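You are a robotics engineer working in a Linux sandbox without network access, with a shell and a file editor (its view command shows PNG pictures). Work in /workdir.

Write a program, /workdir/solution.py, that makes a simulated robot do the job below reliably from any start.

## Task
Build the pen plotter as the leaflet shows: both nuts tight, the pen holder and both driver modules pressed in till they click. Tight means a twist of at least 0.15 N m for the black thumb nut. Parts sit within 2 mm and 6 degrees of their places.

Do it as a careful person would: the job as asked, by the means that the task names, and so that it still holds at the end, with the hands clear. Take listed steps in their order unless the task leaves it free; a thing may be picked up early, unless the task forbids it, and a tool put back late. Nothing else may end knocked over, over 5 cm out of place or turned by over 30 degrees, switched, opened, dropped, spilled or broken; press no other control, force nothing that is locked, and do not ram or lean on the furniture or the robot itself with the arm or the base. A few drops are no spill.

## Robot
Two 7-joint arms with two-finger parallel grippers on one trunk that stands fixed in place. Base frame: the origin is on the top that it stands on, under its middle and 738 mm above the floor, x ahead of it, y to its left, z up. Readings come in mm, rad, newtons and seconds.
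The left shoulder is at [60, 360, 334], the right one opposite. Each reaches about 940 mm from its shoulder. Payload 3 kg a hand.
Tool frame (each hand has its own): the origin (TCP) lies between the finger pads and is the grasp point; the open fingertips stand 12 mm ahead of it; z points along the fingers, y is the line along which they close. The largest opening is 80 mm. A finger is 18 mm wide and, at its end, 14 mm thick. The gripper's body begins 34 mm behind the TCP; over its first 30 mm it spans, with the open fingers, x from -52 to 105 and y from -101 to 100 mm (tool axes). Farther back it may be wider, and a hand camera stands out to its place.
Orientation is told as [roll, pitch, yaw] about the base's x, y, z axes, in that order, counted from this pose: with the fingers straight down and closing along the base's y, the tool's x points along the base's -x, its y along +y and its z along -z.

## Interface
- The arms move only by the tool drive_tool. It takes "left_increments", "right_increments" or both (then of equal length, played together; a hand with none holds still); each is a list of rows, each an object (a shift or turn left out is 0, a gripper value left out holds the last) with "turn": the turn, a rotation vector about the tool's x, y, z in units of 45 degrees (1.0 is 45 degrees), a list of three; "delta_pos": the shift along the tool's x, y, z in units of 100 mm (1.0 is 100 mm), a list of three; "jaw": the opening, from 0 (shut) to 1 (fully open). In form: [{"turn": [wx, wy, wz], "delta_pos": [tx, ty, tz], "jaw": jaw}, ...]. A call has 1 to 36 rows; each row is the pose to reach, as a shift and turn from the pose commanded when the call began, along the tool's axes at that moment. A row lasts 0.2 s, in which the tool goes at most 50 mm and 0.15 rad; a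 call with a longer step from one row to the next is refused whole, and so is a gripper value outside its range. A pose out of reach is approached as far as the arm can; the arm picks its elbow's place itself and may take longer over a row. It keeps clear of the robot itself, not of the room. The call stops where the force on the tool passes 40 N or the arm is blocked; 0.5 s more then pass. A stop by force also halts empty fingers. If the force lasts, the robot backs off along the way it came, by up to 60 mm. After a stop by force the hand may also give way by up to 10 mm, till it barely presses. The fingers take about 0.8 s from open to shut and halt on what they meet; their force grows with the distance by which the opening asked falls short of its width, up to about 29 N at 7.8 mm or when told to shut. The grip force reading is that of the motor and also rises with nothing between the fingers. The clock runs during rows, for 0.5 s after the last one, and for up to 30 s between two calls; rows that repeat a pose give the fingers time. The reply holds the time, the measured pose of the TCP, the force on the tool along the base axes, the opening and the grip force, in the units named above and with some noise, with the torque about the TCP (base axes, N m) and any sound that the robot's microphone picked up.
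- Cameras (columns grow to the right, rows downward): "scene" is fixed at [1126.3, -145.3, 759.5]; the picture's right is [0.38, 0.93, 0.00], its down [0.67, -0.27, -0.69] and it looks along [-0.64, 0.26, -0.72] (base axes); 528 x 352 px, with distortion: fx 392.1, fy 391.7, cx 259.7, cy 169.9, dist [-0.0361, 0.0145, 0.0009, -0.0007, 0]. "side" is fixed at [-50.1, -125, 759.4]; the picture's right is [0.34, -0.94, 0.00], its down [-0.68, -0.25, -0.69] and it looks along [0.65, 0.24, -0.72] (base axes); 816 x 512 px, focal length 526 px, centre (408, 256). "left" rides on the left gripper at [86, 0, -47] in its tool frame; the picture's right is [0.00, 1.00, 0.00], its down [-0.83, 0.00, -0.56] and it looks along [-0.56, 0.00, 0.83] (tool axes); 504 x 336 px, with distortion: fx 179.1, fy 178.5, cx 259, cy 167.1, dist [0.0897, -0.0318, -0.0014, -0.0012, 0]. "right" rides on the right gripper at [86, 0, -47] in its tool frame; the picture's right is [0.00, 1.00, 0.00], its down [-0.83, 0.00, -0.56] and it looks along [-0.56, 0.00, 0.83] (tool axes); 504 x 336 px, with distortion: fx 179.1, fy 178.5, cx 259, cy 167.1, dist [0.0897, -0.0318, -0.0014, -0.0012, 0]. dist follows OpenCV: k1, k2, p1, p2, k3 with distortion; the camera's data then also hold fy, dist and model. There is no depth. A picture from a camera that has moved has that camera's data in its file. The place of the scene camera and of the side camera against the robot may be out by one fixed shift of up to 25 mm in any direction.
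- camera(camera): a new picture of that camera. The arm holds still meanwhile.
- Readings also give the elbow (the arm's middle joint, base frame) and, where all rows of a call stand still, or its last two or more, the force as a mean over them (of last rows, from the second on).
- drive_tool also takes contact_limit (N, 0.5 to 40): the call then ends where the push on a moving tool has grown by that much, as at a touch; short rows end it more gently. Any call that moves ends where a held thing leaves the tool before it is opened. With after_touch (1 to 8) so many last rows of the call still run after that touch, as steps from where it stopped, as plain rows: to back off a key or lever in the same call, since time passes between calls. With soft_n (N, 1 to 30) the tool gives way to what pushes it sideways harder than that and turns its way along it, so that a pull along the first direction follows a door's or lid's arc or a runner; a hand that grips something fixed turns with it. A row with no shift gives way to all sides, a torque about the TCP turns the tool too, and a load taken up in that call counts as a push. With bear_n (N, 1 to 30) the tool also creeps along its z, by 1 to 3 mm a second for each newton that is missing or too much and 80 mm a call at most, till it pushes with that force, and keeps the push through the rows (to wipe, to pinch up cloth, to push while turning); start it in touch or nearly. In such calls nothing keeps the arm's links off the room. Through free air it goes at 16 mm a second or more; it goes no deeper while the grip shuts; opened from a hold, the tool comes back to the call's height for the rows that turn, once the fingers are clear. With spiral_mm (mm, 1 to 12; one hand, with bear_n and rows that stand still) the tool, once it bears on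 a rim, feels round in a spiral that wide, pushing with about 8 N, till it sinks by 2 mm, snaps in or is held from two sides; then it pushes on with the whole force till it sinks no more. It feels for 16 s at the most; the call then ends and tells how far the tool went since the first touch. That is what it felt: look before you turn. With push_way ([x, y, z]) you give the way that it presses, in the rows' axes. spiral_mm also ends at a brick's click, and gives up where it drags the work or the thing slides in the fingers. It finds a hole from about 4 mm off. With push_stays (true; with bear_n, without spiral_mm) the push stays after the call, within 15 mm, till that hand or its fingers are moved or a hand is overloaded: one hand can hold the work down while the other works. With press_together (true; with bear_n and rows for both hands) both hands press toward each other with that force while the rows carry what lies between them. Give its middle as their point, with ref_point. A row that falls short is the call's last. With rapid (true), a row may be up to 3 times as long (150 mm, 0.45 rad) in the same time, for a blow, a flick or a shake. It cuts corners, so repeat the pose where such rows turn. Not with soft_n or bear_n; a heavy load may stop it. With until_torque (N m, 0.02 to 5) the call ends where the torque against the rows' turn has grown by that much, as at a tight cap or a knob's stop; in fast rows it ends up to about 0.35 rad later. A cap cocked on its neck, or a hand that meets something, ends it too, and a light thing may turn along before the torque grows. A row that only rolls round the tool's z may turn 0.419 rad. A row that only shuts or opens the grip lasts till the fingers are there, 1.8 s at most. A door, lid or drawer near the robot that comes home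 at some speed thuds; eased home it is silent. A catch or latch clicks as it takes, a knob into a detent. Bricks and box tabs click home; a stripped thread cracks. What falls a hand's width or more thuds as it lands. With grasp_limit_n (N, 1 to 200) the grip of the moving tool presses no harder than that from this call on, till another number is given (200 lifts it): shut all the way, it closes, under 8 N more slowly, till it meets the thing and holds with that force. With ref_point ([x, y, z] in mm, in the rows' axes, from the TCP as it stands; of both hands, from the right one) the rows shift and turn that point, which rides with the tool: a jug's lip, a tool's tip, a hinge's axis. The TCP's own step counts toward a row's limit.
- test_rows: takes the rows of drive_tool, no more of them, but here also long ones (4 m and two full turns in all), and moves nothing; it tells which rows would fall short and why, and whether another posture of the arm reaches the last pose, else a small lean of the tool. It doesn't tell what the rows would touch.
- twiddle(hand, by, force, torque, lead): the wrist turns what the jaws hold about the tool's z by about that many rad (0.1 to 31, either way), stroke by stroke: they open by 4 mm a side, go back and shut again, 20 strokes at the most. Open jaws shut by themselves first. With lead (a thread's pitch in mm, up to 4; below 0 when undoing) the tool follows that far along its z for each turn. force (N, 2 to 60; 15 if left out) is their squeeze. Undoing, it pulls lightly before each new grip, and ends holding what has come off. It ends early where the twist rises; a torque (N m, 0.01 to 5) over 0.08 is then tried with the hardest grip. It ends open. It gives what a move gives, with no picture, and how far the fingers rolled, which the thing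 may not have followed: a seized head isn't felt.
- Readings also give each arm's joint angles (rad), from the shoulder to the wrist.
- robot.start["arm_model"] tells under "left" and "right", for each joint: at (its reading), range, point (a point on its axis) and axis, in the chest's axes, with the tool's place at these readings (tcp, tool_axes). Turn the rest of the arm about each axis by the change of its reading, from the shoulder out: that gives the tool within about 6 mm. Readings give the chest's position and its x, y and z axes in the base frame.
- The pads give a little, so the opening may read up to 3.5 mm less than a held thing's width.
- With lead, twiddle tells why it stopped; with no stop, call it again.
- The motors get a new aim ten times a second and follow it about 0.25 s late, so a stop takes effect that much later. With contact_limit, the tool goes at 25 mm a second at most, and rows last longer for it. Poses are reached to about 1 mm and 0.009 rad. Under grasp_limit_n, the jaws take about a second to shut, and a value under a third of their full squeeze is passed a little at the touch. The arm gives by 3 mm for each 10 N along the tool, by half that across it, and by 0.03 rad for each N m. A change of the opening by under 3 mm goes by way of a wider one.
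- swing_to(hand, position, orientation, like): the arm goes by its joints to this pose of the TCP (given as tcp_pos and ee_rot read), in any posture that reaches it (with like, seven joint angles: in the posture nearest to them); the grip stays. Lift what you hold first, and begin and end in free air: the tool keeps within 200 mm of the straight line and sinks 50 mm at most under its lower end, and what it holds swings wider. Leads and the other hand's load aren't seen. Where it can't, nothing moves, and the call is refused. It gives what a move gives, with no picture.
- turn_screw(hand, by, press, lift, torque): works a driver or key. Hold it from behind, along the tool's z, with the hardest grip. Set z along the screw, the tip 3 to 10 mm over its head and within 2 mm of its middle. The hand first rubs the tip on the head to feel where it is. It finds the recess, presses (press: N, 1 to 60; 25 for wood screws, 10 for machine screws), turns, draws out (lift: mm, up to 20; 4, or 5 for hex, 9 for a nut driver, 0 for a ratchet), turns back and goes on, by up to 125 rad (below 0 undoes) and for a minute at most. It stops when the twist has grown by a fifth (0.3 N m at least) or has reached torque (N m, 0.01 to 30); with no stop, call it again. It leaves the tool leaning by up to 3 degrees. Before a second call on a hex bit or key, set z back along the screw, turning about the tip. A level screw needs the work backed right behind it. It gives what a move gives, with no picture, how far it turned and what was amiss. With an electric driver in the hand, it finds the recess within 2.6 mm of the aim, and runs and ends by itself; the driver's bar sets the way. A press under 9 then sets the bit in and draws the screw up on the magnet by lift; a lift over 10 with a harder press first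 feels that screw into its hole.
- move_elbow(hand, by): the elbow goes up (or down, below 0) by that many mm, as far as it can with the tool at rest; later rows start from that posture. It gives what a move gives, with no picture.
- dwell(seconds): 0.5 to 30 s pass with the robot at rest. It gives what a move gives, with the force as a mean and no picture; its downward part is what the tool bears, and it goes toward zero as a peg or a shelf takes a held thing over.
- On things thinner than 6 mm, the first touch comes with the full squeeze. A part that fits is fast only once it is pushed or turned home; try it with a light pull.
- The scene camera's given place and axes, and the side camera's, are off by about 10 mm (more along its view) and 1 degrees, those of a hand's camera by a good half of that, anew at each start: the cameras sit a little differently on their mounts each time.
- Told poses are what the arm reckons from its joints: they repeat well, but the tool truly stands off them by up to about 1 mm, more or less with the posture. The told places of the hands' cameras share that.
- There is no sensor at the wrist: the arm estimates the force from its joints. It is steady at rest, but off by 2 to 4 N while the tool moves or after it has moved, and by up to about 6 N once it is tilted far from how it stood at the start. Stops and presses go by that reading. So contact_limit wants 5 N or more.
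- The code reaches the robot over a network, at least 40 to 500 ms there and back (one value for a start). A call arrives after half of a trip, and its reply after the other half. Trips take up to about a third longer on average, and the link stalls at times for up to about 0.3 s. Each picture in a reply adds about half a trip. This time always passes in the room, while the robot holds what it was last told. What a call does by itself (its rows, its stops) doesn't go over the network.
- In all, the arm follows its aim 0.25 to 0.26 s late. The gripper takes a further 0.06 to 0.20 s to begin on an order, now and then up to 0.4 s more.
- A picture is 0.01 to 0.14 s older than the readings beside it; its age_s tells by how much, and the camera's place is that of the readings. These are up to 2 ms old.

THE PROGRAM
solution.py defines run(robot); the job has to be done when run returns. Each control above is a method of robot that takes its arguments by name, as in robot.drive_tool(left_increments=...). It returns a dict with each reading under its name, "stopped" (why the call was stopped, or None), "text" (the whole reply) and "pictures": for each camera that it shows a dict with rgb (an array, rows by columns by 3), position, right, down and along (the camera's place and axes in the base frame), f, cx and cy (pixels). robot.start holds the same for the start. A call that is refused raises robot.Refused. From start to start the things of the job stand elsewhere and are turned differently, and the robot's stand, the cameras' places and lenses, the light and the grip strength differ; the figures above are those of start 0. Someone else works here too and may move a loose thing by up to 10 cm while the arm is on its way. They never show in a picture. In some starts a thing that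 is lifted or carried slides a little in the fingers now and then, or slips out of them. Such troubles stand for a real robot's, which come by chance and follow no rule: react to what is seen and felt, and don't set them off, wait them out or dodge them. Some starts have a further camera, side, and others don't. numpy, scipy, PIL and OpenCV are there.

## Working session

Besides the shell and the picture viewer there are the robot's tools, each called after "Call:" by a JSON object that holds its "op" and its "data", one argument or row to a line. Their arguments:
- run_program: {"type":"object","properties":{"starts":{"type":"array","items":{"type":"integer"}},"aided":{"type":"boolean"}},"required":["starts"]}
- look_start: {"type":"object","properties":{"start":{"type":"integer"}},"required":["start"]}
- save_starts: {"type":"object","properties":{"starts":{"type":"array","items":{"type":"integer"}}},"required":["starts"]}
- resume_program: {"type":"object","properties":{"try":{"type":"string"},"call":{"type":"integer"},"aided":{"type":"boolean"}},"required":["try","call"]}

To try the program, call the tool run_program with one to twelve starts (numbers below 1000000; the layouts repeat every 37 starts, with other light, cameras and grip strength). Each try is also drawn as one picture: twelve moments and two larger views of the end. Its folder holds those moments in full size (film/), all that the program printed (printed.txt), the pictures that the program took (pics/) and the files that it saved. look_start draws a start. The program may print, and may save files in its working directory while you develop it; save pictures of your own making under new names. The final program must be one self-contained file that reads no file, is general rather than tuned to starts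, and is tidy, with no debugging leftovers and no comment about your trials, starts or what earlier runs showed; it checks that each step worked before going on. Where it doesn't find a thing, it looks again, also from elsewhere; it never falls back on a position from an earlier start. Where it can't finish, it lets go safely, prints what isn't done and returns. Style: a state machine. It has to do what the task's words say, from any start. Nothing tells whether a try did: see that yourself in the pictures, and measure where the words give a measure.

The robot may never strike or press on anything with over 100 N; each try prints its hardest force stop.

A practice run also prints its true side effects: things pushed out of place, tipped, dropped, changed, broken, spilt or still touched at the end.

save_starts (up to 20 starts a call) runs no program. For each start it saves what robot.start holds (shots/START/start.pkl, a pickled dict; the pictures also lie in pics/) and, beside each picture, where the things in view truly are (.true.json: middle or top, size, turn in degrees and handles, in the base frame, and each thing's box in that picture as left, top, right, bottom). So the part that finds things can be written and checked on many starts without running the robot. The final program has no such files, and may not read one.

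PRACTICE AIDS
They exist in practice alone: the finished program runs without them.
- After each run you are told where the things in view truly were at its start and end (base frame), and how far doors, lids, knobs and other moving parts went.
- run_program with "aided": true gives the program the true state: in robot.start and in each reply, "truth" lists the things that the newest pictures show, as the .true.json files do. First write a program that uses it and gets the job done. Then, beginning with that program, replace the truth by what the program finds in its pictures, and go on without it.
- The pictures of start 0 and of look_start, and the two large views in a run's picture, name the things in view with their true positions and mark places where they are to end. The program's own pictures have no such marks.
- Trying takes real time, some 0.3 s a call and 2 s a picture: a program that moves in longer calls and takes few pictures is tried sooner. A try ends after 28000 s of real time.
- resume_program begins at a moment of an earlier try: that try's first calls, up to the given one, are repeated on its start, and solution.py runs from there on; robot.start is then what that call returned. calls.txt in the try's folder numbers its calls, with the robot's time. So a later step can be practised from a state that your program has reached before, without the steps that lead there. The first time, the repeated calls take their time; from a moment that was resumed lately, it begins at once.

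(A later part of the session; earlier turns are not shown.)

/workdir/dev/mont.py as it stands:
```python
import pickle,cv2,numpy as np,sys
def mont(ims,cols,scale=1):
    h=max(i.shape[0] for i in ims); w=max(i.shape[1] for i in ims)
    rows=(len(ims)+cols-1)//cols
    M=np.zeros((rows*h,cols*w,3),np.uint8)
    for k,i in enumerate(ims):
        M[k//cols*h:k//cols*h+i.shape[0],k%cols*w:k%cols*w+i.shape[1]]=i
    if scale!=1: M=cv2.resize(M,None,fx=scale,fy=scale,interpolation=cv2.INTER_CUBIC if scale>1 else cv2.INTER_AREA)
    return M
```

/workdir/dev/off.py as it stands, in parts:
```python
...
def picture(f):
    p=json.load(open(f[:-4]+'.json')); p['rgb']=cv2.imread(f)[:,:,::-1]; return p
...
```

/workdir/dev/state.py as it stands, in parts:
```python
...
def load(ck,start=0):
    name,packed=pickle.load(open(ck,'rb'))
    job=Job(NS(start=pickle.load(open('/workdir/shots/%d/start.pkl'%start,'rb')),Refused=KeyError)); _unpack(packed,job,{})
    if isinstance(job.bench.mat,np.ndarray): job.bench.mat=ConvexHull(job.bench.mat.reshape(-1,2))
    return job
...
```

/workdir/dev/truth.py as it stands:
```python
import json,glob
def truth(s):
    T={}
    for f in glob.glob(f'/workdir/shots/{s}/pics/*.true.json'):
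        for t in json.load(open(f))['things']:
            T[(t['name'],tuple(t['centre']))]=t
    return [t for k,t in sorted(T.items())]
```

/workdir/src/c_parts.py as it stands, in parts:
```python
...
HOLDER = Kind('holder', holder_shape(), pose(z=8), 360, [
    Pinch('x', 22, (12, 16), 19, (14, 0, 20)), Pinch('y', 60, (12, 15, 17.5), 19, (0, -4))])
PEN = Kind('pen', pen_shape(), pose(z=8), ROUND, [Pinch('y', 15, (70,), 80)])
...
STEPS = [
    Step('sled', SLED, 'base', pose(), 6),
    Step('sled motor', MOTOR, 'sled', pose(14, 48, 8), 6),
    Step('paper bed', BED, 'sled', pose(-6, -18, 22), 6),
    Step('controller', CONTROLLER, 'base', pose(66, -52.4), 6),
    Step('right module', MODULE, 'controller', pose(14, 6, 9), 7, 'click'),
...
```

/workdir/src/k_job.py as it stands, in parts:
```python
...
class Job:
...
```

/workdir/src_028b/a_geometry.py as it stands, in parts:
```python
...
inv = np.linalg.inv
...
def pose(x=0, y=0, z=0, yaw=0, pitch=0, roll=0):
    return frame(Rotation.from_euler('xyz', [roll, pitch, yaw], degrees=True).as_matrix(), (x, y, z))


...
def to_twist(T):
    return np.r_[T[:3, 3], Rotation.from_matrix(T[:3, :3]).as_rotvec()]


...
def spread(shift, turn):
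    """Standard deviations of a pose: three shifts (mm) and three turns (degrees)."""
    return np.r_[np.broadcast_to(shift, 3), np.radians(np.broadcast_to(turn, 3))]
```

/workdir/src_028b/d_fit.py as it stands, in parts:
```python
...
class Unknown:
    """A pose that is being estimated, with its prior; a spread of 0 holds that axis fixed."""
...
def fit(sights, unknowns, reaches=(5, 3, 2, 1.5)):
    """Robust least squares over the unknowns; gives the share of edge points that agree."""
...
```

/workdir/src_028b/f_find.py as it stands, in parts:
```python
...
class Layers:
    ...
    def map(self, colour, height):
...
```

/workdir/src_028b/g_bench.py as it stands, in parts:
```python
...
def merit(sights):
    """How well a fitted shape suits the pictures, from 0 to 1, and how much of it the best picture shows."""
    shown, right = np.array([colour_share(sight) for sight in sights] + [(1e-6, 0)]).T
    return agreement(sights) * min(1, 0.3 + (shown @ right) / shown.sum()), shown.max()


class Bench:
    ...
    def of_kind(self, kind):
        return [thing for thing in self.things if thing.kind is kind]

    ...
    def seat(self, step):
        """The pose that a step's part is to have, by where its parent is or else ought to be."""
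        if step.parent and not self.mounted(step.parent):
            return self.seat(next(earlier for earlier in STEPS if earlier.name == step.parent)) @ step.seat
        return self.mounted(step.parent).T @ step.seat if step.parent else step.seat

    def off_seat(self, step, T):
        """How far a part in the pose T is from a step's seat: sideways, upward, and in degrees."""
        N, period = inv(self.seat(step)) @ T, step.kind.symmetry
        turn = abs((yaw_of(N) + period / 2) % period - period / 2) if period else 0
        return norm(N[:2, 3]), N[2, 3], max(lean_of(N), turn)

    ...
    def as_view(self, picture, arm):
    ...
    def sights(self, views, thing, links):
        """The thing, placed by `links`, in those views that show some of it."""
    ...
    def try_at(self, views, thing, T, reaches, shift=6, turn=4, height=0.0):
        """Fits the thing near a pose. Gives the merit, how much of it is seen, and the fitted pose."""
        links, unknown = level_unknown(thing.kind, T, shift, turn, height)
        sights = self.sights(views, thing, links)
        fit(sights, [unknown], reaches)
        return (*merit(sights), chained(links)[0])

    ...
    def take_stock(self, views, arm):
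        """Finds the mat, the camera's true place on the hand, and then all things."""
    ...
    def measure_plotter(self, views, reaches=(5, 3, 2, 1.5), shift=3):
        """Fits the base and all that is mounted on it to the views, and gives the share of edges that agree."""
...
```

View /workdir/runs/029_start67/film.png

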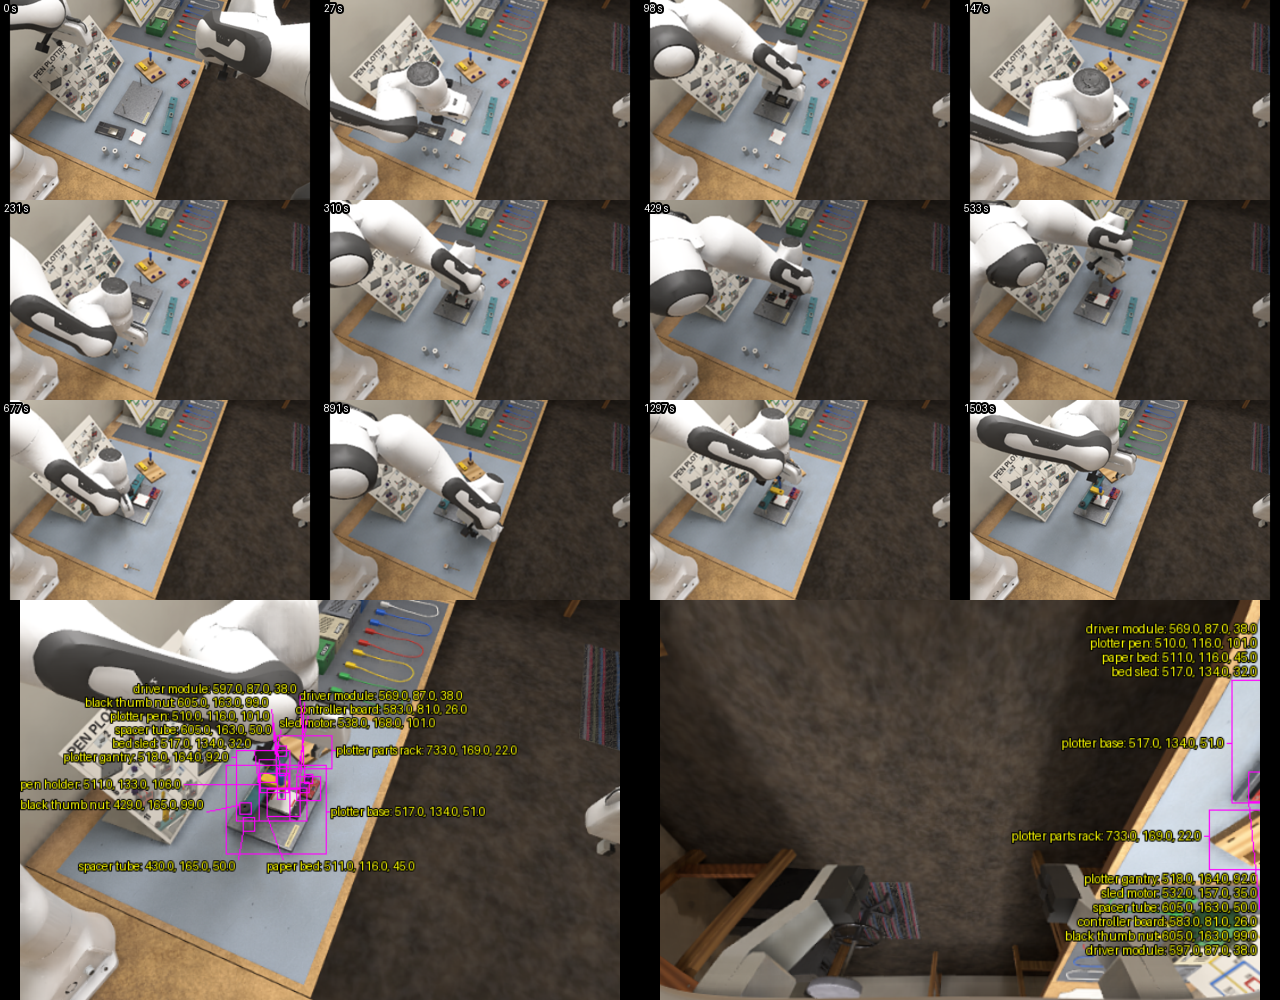

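```bash
cd /workdir; free -m; cat /sys/fs/cgroup/memory.max /sys/fs/cgroup/memory.peak /sys/fs/cgroup/memory.events /sys/fs/cgroup/cpu.max 2>&1; for s in 63 64 65 66 68 69 70 73; do echo $s $(ls runs/029_start$s/pics | wc -l) $(ls -t --time-style=full-iso -l runs/029_start$s/pics | sed -n 2p | awk '{print $7,$9}') $(cat runs/029_start$s/printed.txt); done; for s in 62 72; do ls -l --time-style=full-iso runs/029_start$s/pics | grep png | awk '{print substr($7,1,8),$9}' | awk 'NR%8==1' | tr '\n' ' '; echo; done; ls -l --time-style=full-iso runs/028_start56/pics | grep png | awk '{print substr($7,1,8),$9}' | awk 'NR%8==1' | tr '\n' ' '; cat dev/pv.py
```

```text
               total        used        free      shared  buff/cache   available
Mem:            3984         364        3607          13         245        3620
Swap:              0           0           0
cat: /sys/fs/cgroup/memory.max: No such file or directory
cat: /sys/fs/cgroup/memory.peak: No such file or directory
cat: /sys/fs/cgroup/memory.events: No such file or directory
cat: /sys/fs/cgroup/cpu.max: No such file or directory
63 22 00:00:00.000000000 000_left.json
64 22 00:00:00.000000000 000_left.json
65 22 00:00:00.000000000 000_left.json
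66 22 00:00:00.000000000 000_left.json
68 22 00:00:00.000000000 000_left.json
69 22 00:00:00.000000000 000_left.json
70 22 00:00:00.000000000 000_left.json
73 22 00:00:00.000000000 000_left.json
00:00:00 000_left.png 00:00:00 017_left.png 00:00:00 049_left.png 00:00:00 081_left.png 00:00:00 109_left.png 00:00:00 142_left.png 00:00:00 168_left.png 00:00:00 197_left.png 00:00:00 226_left.png 00:00:00 255_left.png 00:00:00 303_left.png 00:00:00 338_left.png 00:00:00 377_left.png 00:00:00 408_left.png 00:00:00 431_left.png 
00:00:00 000_left.png 00:00:00 018_left.png 00:00:00 049_left.png 00:00:00 085_left.png 00:00:00 112_left.png 00:00:00 146_left.png 00:00:00 172_left.png 00:00:00 202_left.png 00:00:00 231_left.png 00:00:00 268_left.png 00:00:00 298_left.png 00:00:00 335_left.png 00:00:00 368_left.png 00:00:00 394_left.png 
00:00:00 000_left.png 00:00:00 017_left.png 00:00:00 046_left.png 00:00:00 073_left.png 00:00:00 100_left.png 00:00:00 129_left.png 00:00:00 160_left.png 00:00:00 188_left.png 00:00:00 218_left.png 00:00:00 247_left.png 00:00:00 281_left.png 00:00:00 317_left.png 00:00:00 350_left.png 00:00:00 377_left.png 00:00:00 404_left.png # pv.py RUN call... : montage of the hand's pictures of a final-build run
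from off import *
run=glob.glob('/workdir/runs/'+sys.argv[1]+'*')[0]
calls=[l.split() for l in open(run+'/calls.txt')]
cams=[int(c[0]) for c in calls if c[3]=='camera']
files=dict(zip(cams,sorted(f for f in glob.glob(run+'/pics/*.png') if '/000_' not in f)))
ims=[]
for n in map(int,sys.argv[2:]):
    tool=View(picture(files[n])).told@inv(CAMERA)
    print(n,tool[:3,3],'h%.0f p%.0f'%(heading_of(tool),np.degrees(np.arctan2(tool[2,0],-tool[2,2]))))
    im=cv2.imread(files[n])[::-1,::-1][20:316,60:444].copy(); im=cv2.resize(im,None,fx=1.3,fy=1.3,interpolation=cv2.INTER_CUBIC)
    cv2.putText(im,str(n),(5,20),0,0.7,(0,0,255),2); ims.append(im)
cv2.imwrite('/workdir/v/see.png',mont(ims,3))
```

```bash
cd /workdir/dev; timeout 100 python3 pv.py 029_start67 378 389 391 394 398 400 412 418 423 435 441 443
```

```text
378 [511.61 150.98 149.27] h89 p26
389 [510.24 114.98 214.81] h-15 p-0
391 [510.23 114.86 202.88] h-15 p-2
394 [509.99 115.31 189.46] h-15 p-2
398 [510.25 115.22 162.9 ] h-15 p-2
400 [510.98 114.61 239.7 ] h-0 p0
412 [510.87 113.67 183.72] h-15 p1
418 [511.41 114.13 134.36] h-15 p1
423 [511.22 114.55 240.26] h0 p0
435 [511.32 116.06 189.81] h-15 p7
441 [511.53 115.94 139.22] h-15 p7
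443 [509.77 114.84 136.83] h-15 p7
```

View /workdir/v/see.png

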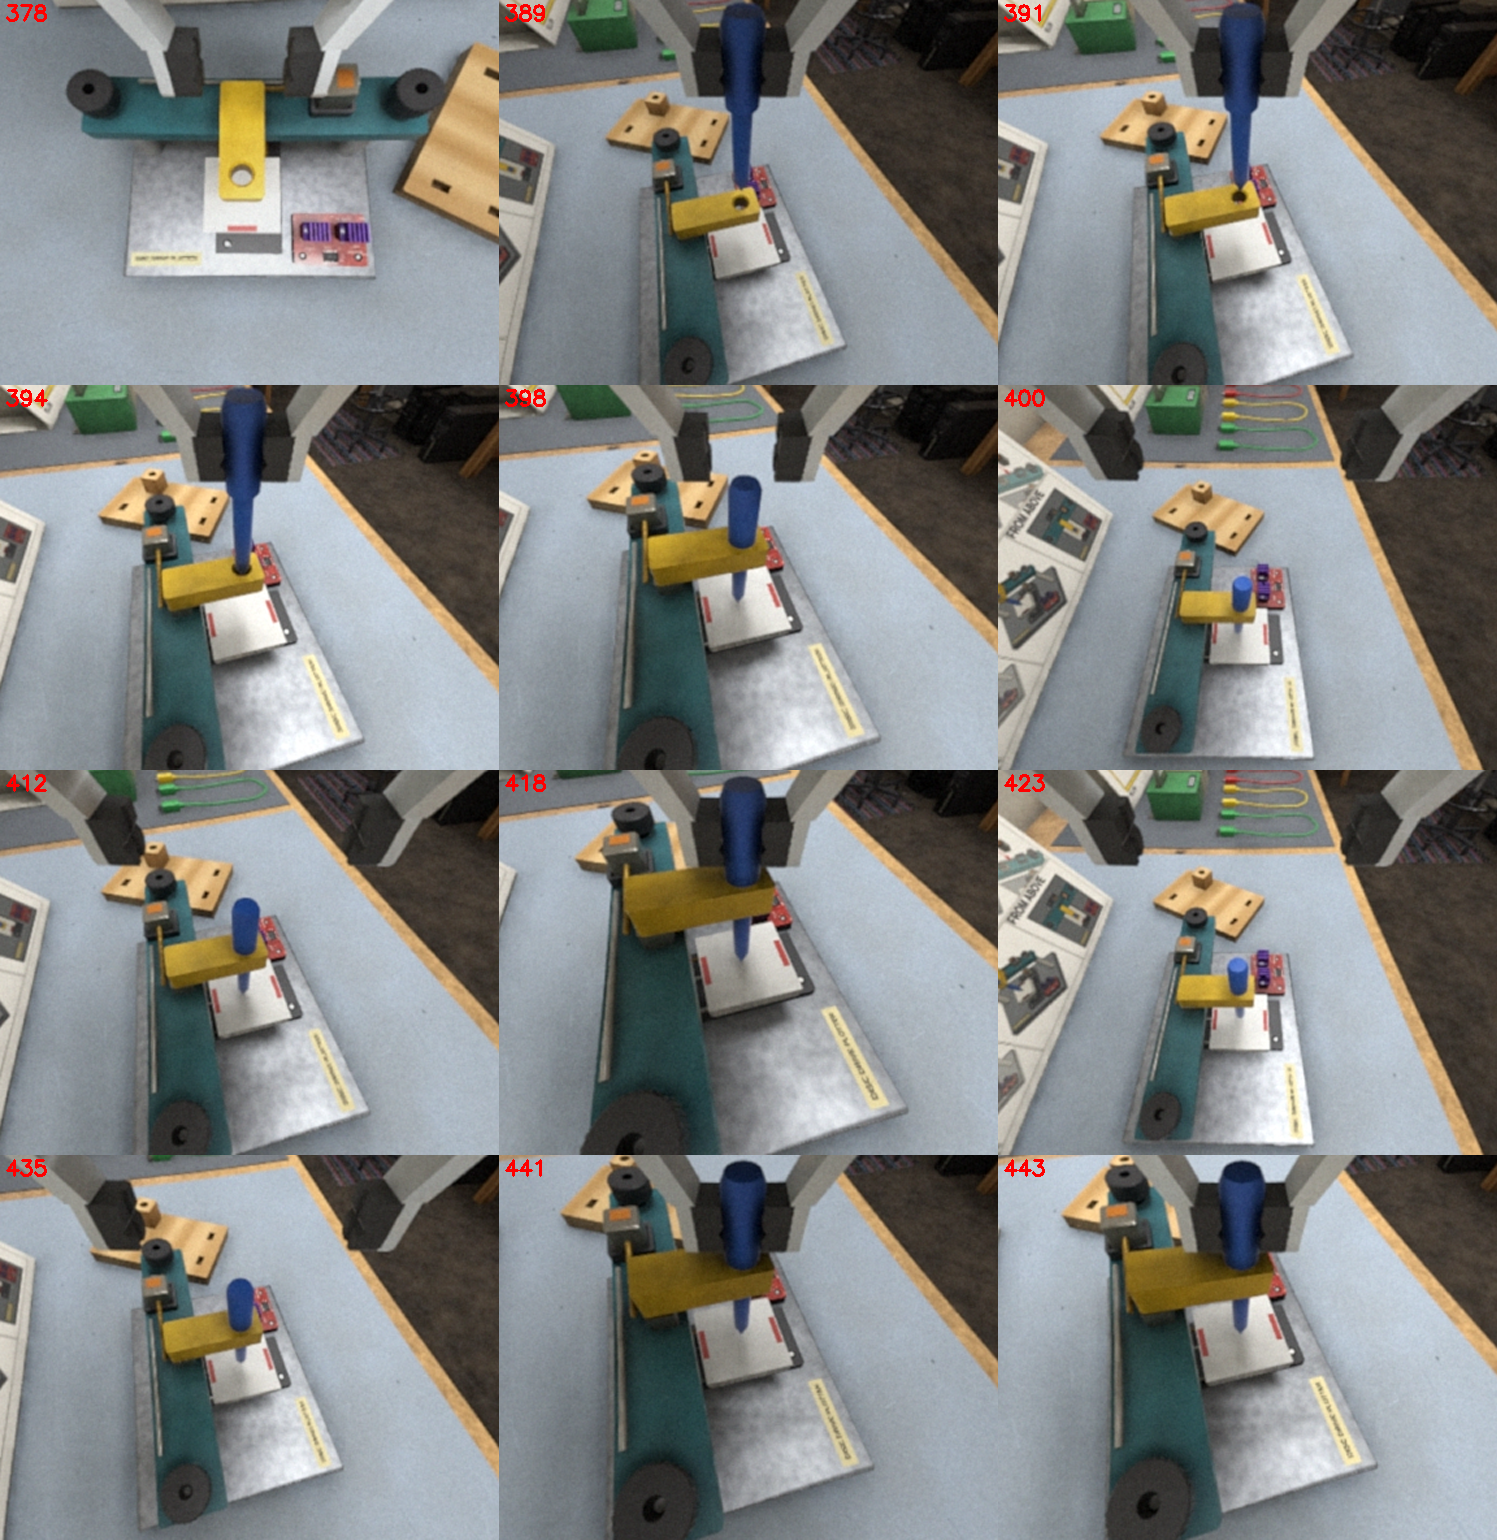

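```bash
cd /workdir/dev; export OMP_NUM_THREADS=1 OPENBLAS_NUM_THREADS=1; cat > hp.py <<'EOF'
from off import *
import resource
run=glob.glob('/workdir/runs/'+sys.argv[1]+'*')[0]
calls=[l.split() for l in open(run+'/calls.txt')]
cams=[int(c[0]) for c in calls if c[3]=='camera']
files=dict(zip(cams,sorted(f for f in glob.glob(run+'/pics/*.png') if '/000_' not in f)))
J=Job(NS(start=pickle.load(open('/workdir/shots/30/start.pkl','rb')))); B=J.bench; A=J.left
mem=lambda:resource.getrusage(resource.RUSAGE_SELF).ru_maxrss//1024
print('mem',mem()); t0=time.time()
views=[B.as_view(picture(files[n]),A) for n in cams[:7]]
print('mem',mem()); print(B.take_stock(views,A),'mem',mem(),'t %.0f'%(time.time()-t0))
for step in STEPS:
    part=next(t for t in B.of_kind(step.kind) if not t.step)
    part.T=B.seat(step); part.step=step; part.lost=False
holder,pen=B.of_kind(HOLDER)[0],B.of_kind(PEN)[0]
pickle.dump((A.mount.T,B.hue,[t.T for t in B.things]),open('/tmp/hp.pkl','wb'))
for a in sys.argv[2:]:
    n,gap=map(int,a.split(':')); A.gap=gap; v=B.as_view(picture(files[n]),A)
    q=B.measure_plotter([v])
    out='%d plotter %.2f'%(n,q)
    for th in (holder,pen):
        S=B.seat(th.step); P=pose(0,23,5) if th is holder else pose(0,0,63)
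        u=Unknown(np.eye(4),spread((0.7,0.7,3),4)); links=[S@P,u,inv(P)]
        s=B.sights([v],th,links); fit(s,[u],(5,3,2,1.5))
        out+='  %s %.2f %s'%(th.kind.name,merit(s)[0],(to_twist(u.T)*[1,1,1,57,57,57]).round(1))
    q,sh,T=B.try_at([v],pen,B.seat(pen.step),(5,3,2,1.5),1,3,3)
    print(out,' confirm %.2f %.2f'%(q,sh),np.array(B.off_seat(pen.step,T)))
EOF
timeout 200 python3 hp.py 029_start67 378:32 380:80 389:15 394:15 398:25 400:80 402:80 404:80 412:80 418:15 423:80 425:80 435:80 446:25 448:80 450:80 452:80; cd ..; grep -h -B1 -A6 "^  left.*" runs/02[56]*/log.txt | grep -A1 "^  on 6\|^  on -\?[0-9]\." | head -20; grep -ho "heard[^|]*" runs/02*/log.txt | cut -c1-40 | sort | uniq -c | sort -rn | head
```

```text
mem 86
mem 102
0.9029275808936826 mem 663 t 20
378 plotter 0.85  holder 0.87 [-0.  -0.8  0.6  0.4 -0.4  0.2]  pen 0.12 [-0.7  0.7  1.9 -0.5 -1.5  0. ]  confirm 0.13 0.81 [1.19 1.18 0.  ]
380 plotter 0.50  holder 0.15 [0. 0. 0. 0. 0. 0.]  pen 0.15 [0. 0. 0. 0. 0. 0.]  confirm 0.15 0.00 [0. 0. 0.]
389 plotter 0.77  holder 0.94 [-0.2 -0.5  0.6  1.3 -1.2  1.1]  pen 0.17 [ 0.3 -0.3  2.7  3.3  1.1 -0. ]  confirm 0.15 0.75 [1.44 2.31 0.  ]
394 plotter 0.81  holder 0.96 [-0.2 -0.7  0.5  1.4 -0.4  1.5]  pen 0.17 [-0.  -0.6  1.3  3.7 -1.4 -0. ]  confirm 0.22 0.78 [0.57 1.38 0.  ]
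398 plotter 0.79  holder 0.74 [-0.6  0.1  1.  -1.2 -0.9 -1.6]  pen 0.90 [ 0.3 -0.2 -0.6  2.5 -0.1  0. ]  confirm 0.49 0.78 [0.79 3.19 0.  ]
400 plotter 0.78  holder 0.94 [-0.1 -0.8  0.6  3.8 -1.2  2. ]  pen 0.76 [ 0.2 -0.3 -0.6  2.7  0.3 -0. ]  confirm 0.59 0.77 [ 0.96 -0.37  0.  ]
402 plotter 0.81  holder 0.88 [-0.2 -0.2  0.9  3.1  1.2  0.6]  pen 0.80 [ 0.1 -0.2 -0.4  2.1  0.5  0. ]  confirm 0.59 0.70 [ 0.46 -0.2   0.  ]
404 plotter 0.79  holder 0.80 [-0.4 -0.5 -0.6  3.3 -0.9  0.9]  pen 0.94 [-0.5 -0.7 -0.1  2.3 -0.8  0. ]  confirm 0.36 0.78 [ 0.46 -2.07  0.  ]
412 plotter 0.79  holder 0.92 [-0.3 -0.9  1.   3.2 -0.7  1.9]  pen 0.82 [ 0.3  0.1 -0.7  2.4 -0.3  0. ]  confirm 0.47 0.74 [0.78 2.82 0.  ]
418 plotter 0.73  holder 0.88 [-0.5 -0.6  0.7  1.9 -0.2  0.6]  pen 0.85 [-0.1 -0.4 -1.4  2.2 -0.8  0. ]  confirm 0.74 0.72 [ 1.39 -0.57  0.  ]
423 plotter 0.81  holder 0.94 [-0.3 -0.5  2.9  0.2 -0.3  1. ]  pen 0.84 [ 0.3  0.5  1.1 -1.  -0.7 -0. ]  confirm 0.75 0.75 [0.8 0.9 0. ]
425 plotter 0.78  holder 0.91 [-0.2 -0.1  3.2 -0.1  1.6 -0.3]  pen 0.82 [ 0.4 -0.5  2.8 -0.8  1.   0. ]  confirm 0.81 0.68 [0.98 2.41 0.  ]
435 plotter 0.81  holder 0.92 [-0.4 -0.7  2.9 -0.  -0.3  1.2]  pen 0.87 [ 0.1  0.2  0.6 -1.1  0.8 -0. ]  confirm 0.67 0.77 [0.51 0.5  0.  ]
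446 plotter 0.75  holder 0.93 [-0.1 -0.7  2.5  3.6 -0.7 -0. ]  pen 0.88 [ 0.   0.1 -1.2  2.2 -0.3  0. ]  confirm 0.52 0.74 [0.74 2.96 0.  ]
448 plotter 0.80  holder 0.89 [-0.3 -1.2  3.1  2.5 -2.  -0.6]  pen 0.86 [ 0.1 -0.7 -0.4  2.3 -0.5  0. ]  confirm 0.36 0.81 [ 0.52 -0.19  0.  ]
450 plotter 0.82  holder 0.73 [-0.7  0.2  0.2 -2.5 -0.4  0.3]  pen 0.97 [-0.2 -0.3  1.7  2.6 -0.2  0. ]  confirm 0.91 0.57 [0.62 1.69 0.  ]
452 plotter 0.87  holder 0.97 [-0.2 -0.9  2.5  3.3  0.7 -1.3]  pen 0.75 [-0.4 -0.6  0.6  1.3 -0.6  0. ]  confirm 0.64 0.74 [0.97 0.6  0.  ]
  on -0.1 [-0.02 -0.6 ]
== release left spacer
--
  on -0.3 [-0.18 -0.36]
== release right spacer
--
  on -0.4 [-0.02 -0.8 ]
== release gantry
--
  on -0.2 [-0.12  0.09]
== release left spacer
--
  on -0.0 [-0.22  0.37]
== release right spacer
--
  on 0.2 [-0.75 -0.44]
== release paper bed
--
  on 0.1 [ 0.75 -0.76]
== release gantry
     39 heard: snap
      4 heard: snap stopped in row 5 (left hand)
      1 heard: pop
```

```bash
cd /workdir; for r in 025_start13 025_start14 025_start16 026_start9 026_start10; do echo == $r; awk '/^== insert pen$/{f=1} f{print} /seated pen /{f=0}' runs/$r/log.txt | grep -v "camera left\|plotter 0\|load 0" | cut -c1-190 | tail -9; done; cat src/f_find.py
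```

```text
== 025_start13
     TRUE sled motor [537.0, 211.0, 101.0] -78.0 0 [92.0, 110.0]
     TRUE plotter pen [523.0, 154.0, 100.0] -33.0 0 [53.0, 148.0]
     TRUE pen holder [519.0, 171.0, 104.0] 13.0 0 [92.0, 116.0]
  on -1.3 [0.4  0.15]
== release pen
  #691 t=1672 left=1 [524.7 146.3 136.6] [ -0.4  72.2 -79. ] F [-2.3  0.   2.5] gap 24.5
     TRUE pen holder [519.0, 172.0, 104.0] 13.0 0 [92.0, 116.0]
  #692 t=1675 left=9 [537.5  80.8 157.9] [ -0.3  72.2 -79. ] F [-3.4  0.3  0.7] gap 24.5
  seated pen 0.75 0.76 [0.78 0.29 0.  ]
== 025_start14
     TRUE pen holder [526.0, 186.0, 103.0] -2.0 2 [90.0, 116.0]
  on -1.4 [-0.11 -0.73]
== release pen
  #683 t=1792 left=1 [525.4 167.8 131.9] [  0.1   0.  -15.1] F [-0.7 -0.9 -0.2] gap 25.4
     TRUE sled motor [555.0, 221.0, 101.0] -93.0 0 [92.0, 110.0]
     TRUE plotter pen [526.0, 169.0, 100.0] 10.0 0 [53.0, 148.0]
     TRUE pen holder [527.0, 187.0, 104.0] -2.0 0 [92.0, 116.0]
  #684 t=1794 left=5 [525.2 168.  162.3] [  0.1   0.  -15.1] F [-1.5  1.9 -2.4] gap 25.4
  seated pen 0.93 0.79 [ 0.23 -0.01  0.  ]
== 025_start16
     TRUE pen holder [546.0, 158.0, 103.0] -3.0 4 [89.0, 117.0]
  on -1.8 [ 0.02 -0.13]
== release pen
  #588 t=1395 left=1 [545.2 139.7 133.5] [  0.    0.1 -15. ] F [0.8 1.7 1.3] gap 24.8
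     TRUE plotter gantry [554.0, 189.0, 92.0] -3.0 0 [82.0, 102.0]
     TRUE plotter pen [545.0, 141.0, 100.0] 0.0 0 [53.0, 148.0]
     TRUE pen holder [546.0, 159.0, 104.0] -3.0 0 [92.0, 116.0]
  #589 t=1396 left=5 [545.2 139.9 162.6] [  0.    0.  -15.1] F [ 0.4  1.  -1.5] gap 24.8
  seated pen 0.94 0.79 [ 1.27 -0.61  0.  ]
== 026_start9
     TRUE plotter pen [526.0, 131.0, 100.0] 3.0 0 [52.0, 147.0]
     TRUE pen holder [525.0, 149.0, 104.0] 1.0 1 [91.0, 116.0]
  on -1.1 [ 0.57 -0.29]
== release pen
  #362 t=1045 left=1 [525.6 131.2 133.5] [  0.1  -0.3 -15.2] F [-1.4  1.  -0.7] gap 24.9
     TRUE plotter pen [526.0, 132.0, 100.0] 3.0 1 [52.0, 147.0]
     TRUE pen holder [525.0, 149.0, 103.0] 1.0 1 [91.0, 116.0]
  #363 t=1047 left=5 [525.7 131.2 164.2] [  0.1  -0.3 -15.2] F [-2.3 -0.3 -2.7] gap 24.9
  seated pen 0.50 0.78 [ 0.54 -0.18  0.  ]
== 026_start10
  #369 t=1174 left=19 contact_limit=10 [525.  165.2 133.3] [ -0.2  -0.3 -15.4] F [0.2 0.5 2.1] gap 14.0
     TRUE plotter pen [526.0, 165.0, 100.0] -11.0 0 [52.0, 147.0]
     TRUE pen holder [528.0, 183.0, 103.0] -7.0 2 [90.0, 116.0]
  on -1.3 [0.08 0.4 ]
== release pen
  #370 t=1175 left=1 [525.  165.1 132.3] [ -0.2  -0.3 -15.4] F [-1.3  0.7  1.1] gap 25.1
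     TRUE plotter pen [526.0, 165.0, 99.0] -18.0 2 [52.0, 147.0]
  #371 t=1177 left=5 [524.7 165.1 162.6] [ -0.2  -0.3 -15.4] F [-1.3  2.2  1. ] gap 25.1
  seated pen 0.46 0.79 [0.26 0.47 0.  ]
# ----------------------------------------------------------------------------
# Finding: the pictures' colours are laid on level planes and compared with each shape from above
# ----------------------------------------------------------------------------

BENCH = (100, 980, -150, 520)
TALLEST = 110
MAT_MIDDLE = (200, 850, -50, 280)
OFF_MAT = 60
GLARE = (0.08, 0, 0.4)


def tones_of(rgb):
    logs = np.log(cv2.GaussianBlur(rgb, (0, 0), 0.6) + 12)
    red, green, blue = np.moveaxis(logs, -1, 0)
    return np.dstack([red - blue, green - (red + blue) / 2, logs.mean(2)])


def grid_of(area, height, cell):
    xs, ys = np.meshgrid(np.arange(area[0], area[1], cell), np.arange(area[2], area[3], cell))
    return np.dstack([xs, ys, np.full(xs.shape, float(height))])


def mat_hue(views):
    """Warmth and greenness of the mat: the commonest ones in the middle of the bench."""
    hues = []
    for view in views:
        uv, inside = view.project(grid_of(MAT_MIDDLE, MAT_TOP, 5))
        hues.append(view.sample(tones_of(view.rgb), uv)[inside, :2])
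    hues = np.vstack(hues)
    counts = cKDTree(hues).query_ball_point(hues[::50], 0.012, return_length=True)
    return np.median(hues[norm(hues - hues[::50][counts.argmax()], axis=1) < 0.025], 0)


def resemblance(tones, colour, leeway=0):
    """1 where the tones are those of a colour, -1 where they aren't."""
    low, high = np.array(TONES[colour]).T
    inside = (np.minimum(tones - low, high - tones) + leeway) / TONE_SOFTNESS + 1
    return (2 * np.clip(inside, 0, 1).min(-1) - 1).astype(np.float32)


def likeness(view, colour):
    if colour not in view.likeness:
        view.likeness[colour] = resemblance(view.tones, colour)
    return view.likeness[colour]


def take_tones(view, hue):
    """Counts the view's tones from the mat's, and marks the pixels that the robot's own hand covers."""
    tones = tones_of(view.rgb)
    on_mat = norm(tones[..., :2] - hue, axis=2) < 0.02
    brightness = np.percentile(tones[on_mat, 2], 60) if on_mat.mean() > 0.02 else np.log(165)
    view.tones, view.likeness = (tones - (*hue, brightness)).astype(np.float32), {}
    view.tones[(view.rgb.max(2) > 252) & (view.rgb.min(2) > 225)] = GLARE
    rays = view.rays(2)
    free = np.ones(len(rays), bool)
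    for shape, links in view.blockers:
        N = inv(chained(links)[0]) @ view.camera
        free &= np.isinf(shape.depths(N[:3, 3], rays @ N[:3, :3].T, 2).min(0))
    view.free = cv2.resize(free.reshape((view.height + 1) // 2, -1).astype(np.float32), (view.width, view.height))


class Layers:
    """How much each cell of a level plane looks like a colour, as a mean over some views."""

    def __init__(self, views, area, cell):
        self.views, self.area, self.cell = views, area, cell
        self.looks, self.maps = {}, {}

    def map(self, colour, height):
        if height not in self.looks:
            points, self.looks[height] = grid_of(self.area, height, self.cell), []
            for view in self.views:
                uv, inside = view.project(points)
                nearness = (300 / np.maximum(norm(points - view.camera[:3, 3], axis=2), 150)) ** 3
                self.looks[height].append((uv.astype(np.float32), inside * view.sample(view.free, uv) * nearness))
        if (colour, height) not in self.maps:
            looks = list(zip(self.views, self.looks[height]))
            total = sum(weight * view.sample(likeness(view, colour), uv) for view, (uv, weight) in looks)
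            self.maps[colour, height] = (total / (sum(weight for _, (_, weight) in looks) + 0.01)).astype(np.float32)
        return self.maps[colour, height]


def template(shape, rest):
    """A shape that lies in the pose `rest`, from above: groups of (colour, height, weight, points), rim included."""
    outline = apply(rest, shape.cloud(10))
    reach = np.abs(outline[:, :2]).max() + 14
    step = max(1.0, reach / 60)
    points = grid_of((-reach, reach, -reach, reach), 0, step)
    eye, N = np.array([0, 0, 1e5]), inv(rest)
    colours, depth = shape.paint(apply(N, eye), (points.reshape(-1, 3) - eye) @ N[:3, :3].T)
    colours = colours.reshape(points.shape[:2])
    heights = np.where(colours < 0, 0, 1e5 * (1 - depth.reshape(colours.shape)))
    distance, nearest = ndimage.distance_transform_edt(colours < 0, step, return_indices=True)
    rim = (distance > 5) & (distance < 9 + step)
    layer = max(4.0, reach / 25)
    heights = np.round(np.where(rim, heights[tuple(nearest)] - 5, heights) / layer) * layer
    groups = []
    for cells, palette, share in ((colours >= 0, colours, 0.6), (rim, colours[tuple(nearest)], -0.4)):
        cells = cells & (heights < TALLEST)
        found = [(COLOURS[int(c)], h, points[cells & (palette == c) & (heights == h), :2])
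                 for c, h in np.unique(np.c_[palette[cells], heights[cells]], axis=0)]
        weights = np.array([len(group[2]) for group in found]) ** 0.6
        weights *= weights > 0.1 * weights.max()
        groups += [(c, h, share * w / weights.sum(), xy) for (c, h, xy), w in zip(found, weights) if w]
    for (start, axis, length, *_), colour in zip(shape.bars, shape.bar_colours):
        if length > 0.5 * np.ptp(outline, axis=0).max() and abs(rest[2, axis]) > 0.9:
            cores = apply(rest, start + np.outer((0.3, 0.6, 0.9), length * np.eye(3)[axis]))
            groups += [(colour, round(core[2]), 0.1, core[None, :2]) for core in cores]
    total = sum(abs(group[2]) for group in groups)
    return [(colour, height, weight / total, xy) for colour, height, weight, xy in groups]


def candidates(layers, shape, rest, yaws, count):
    """The poses, of `rest` turned and shifted over the layers' area, that match the colours best."""
    groups = template(shape, rest)
    half = int(max(norm(xy, axis=1).max() for *_, xy in groups) / layers.cell) + 2
    peaks = []
    for yaw in yaws:
        score, turn = 0, pose(yaw=yaw)[:2, :2]
        for colour, height, weight, xy in groups:
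            kernel = np.zeros((2 * half + 1,) * 2, np.float32)
            cells = np.round(xy @ turn.T / layers.cell).astype(int) + half
            np.add.at(kernel, (cells[:, 1], cells[:, 0]), weight / len(xy))
            score = score + cv2.filter2D(layers.map(colour, height), -1, kernel, borderType=cv2.BORDER_CONSTANT)
        rows, columns = np.nonzero((score == cv2.dilate(score, np.ones((9, 9)))) & (score > 0))
        peaks += [(score[r, c], layers.area[0] + c * layers.cell, layers.area[2] + r * layers.cell, yaw)
                  for r, c in zip(rows, columns)]
    best = []
    for score, x, y, yaw in sorted(peaks, reverse=True):
        if all(np.hypot(x - u, y - v) > 14 or abs(wrap(yaw - turn)) > 50 for _, u, v, turn in best):
            best.append((score, x, y, yaw))
            if len(best) == count:
                break
    return [(score, pose(x, y, 0, yaw) @ rest) for score, x, y, yaw in best]
```

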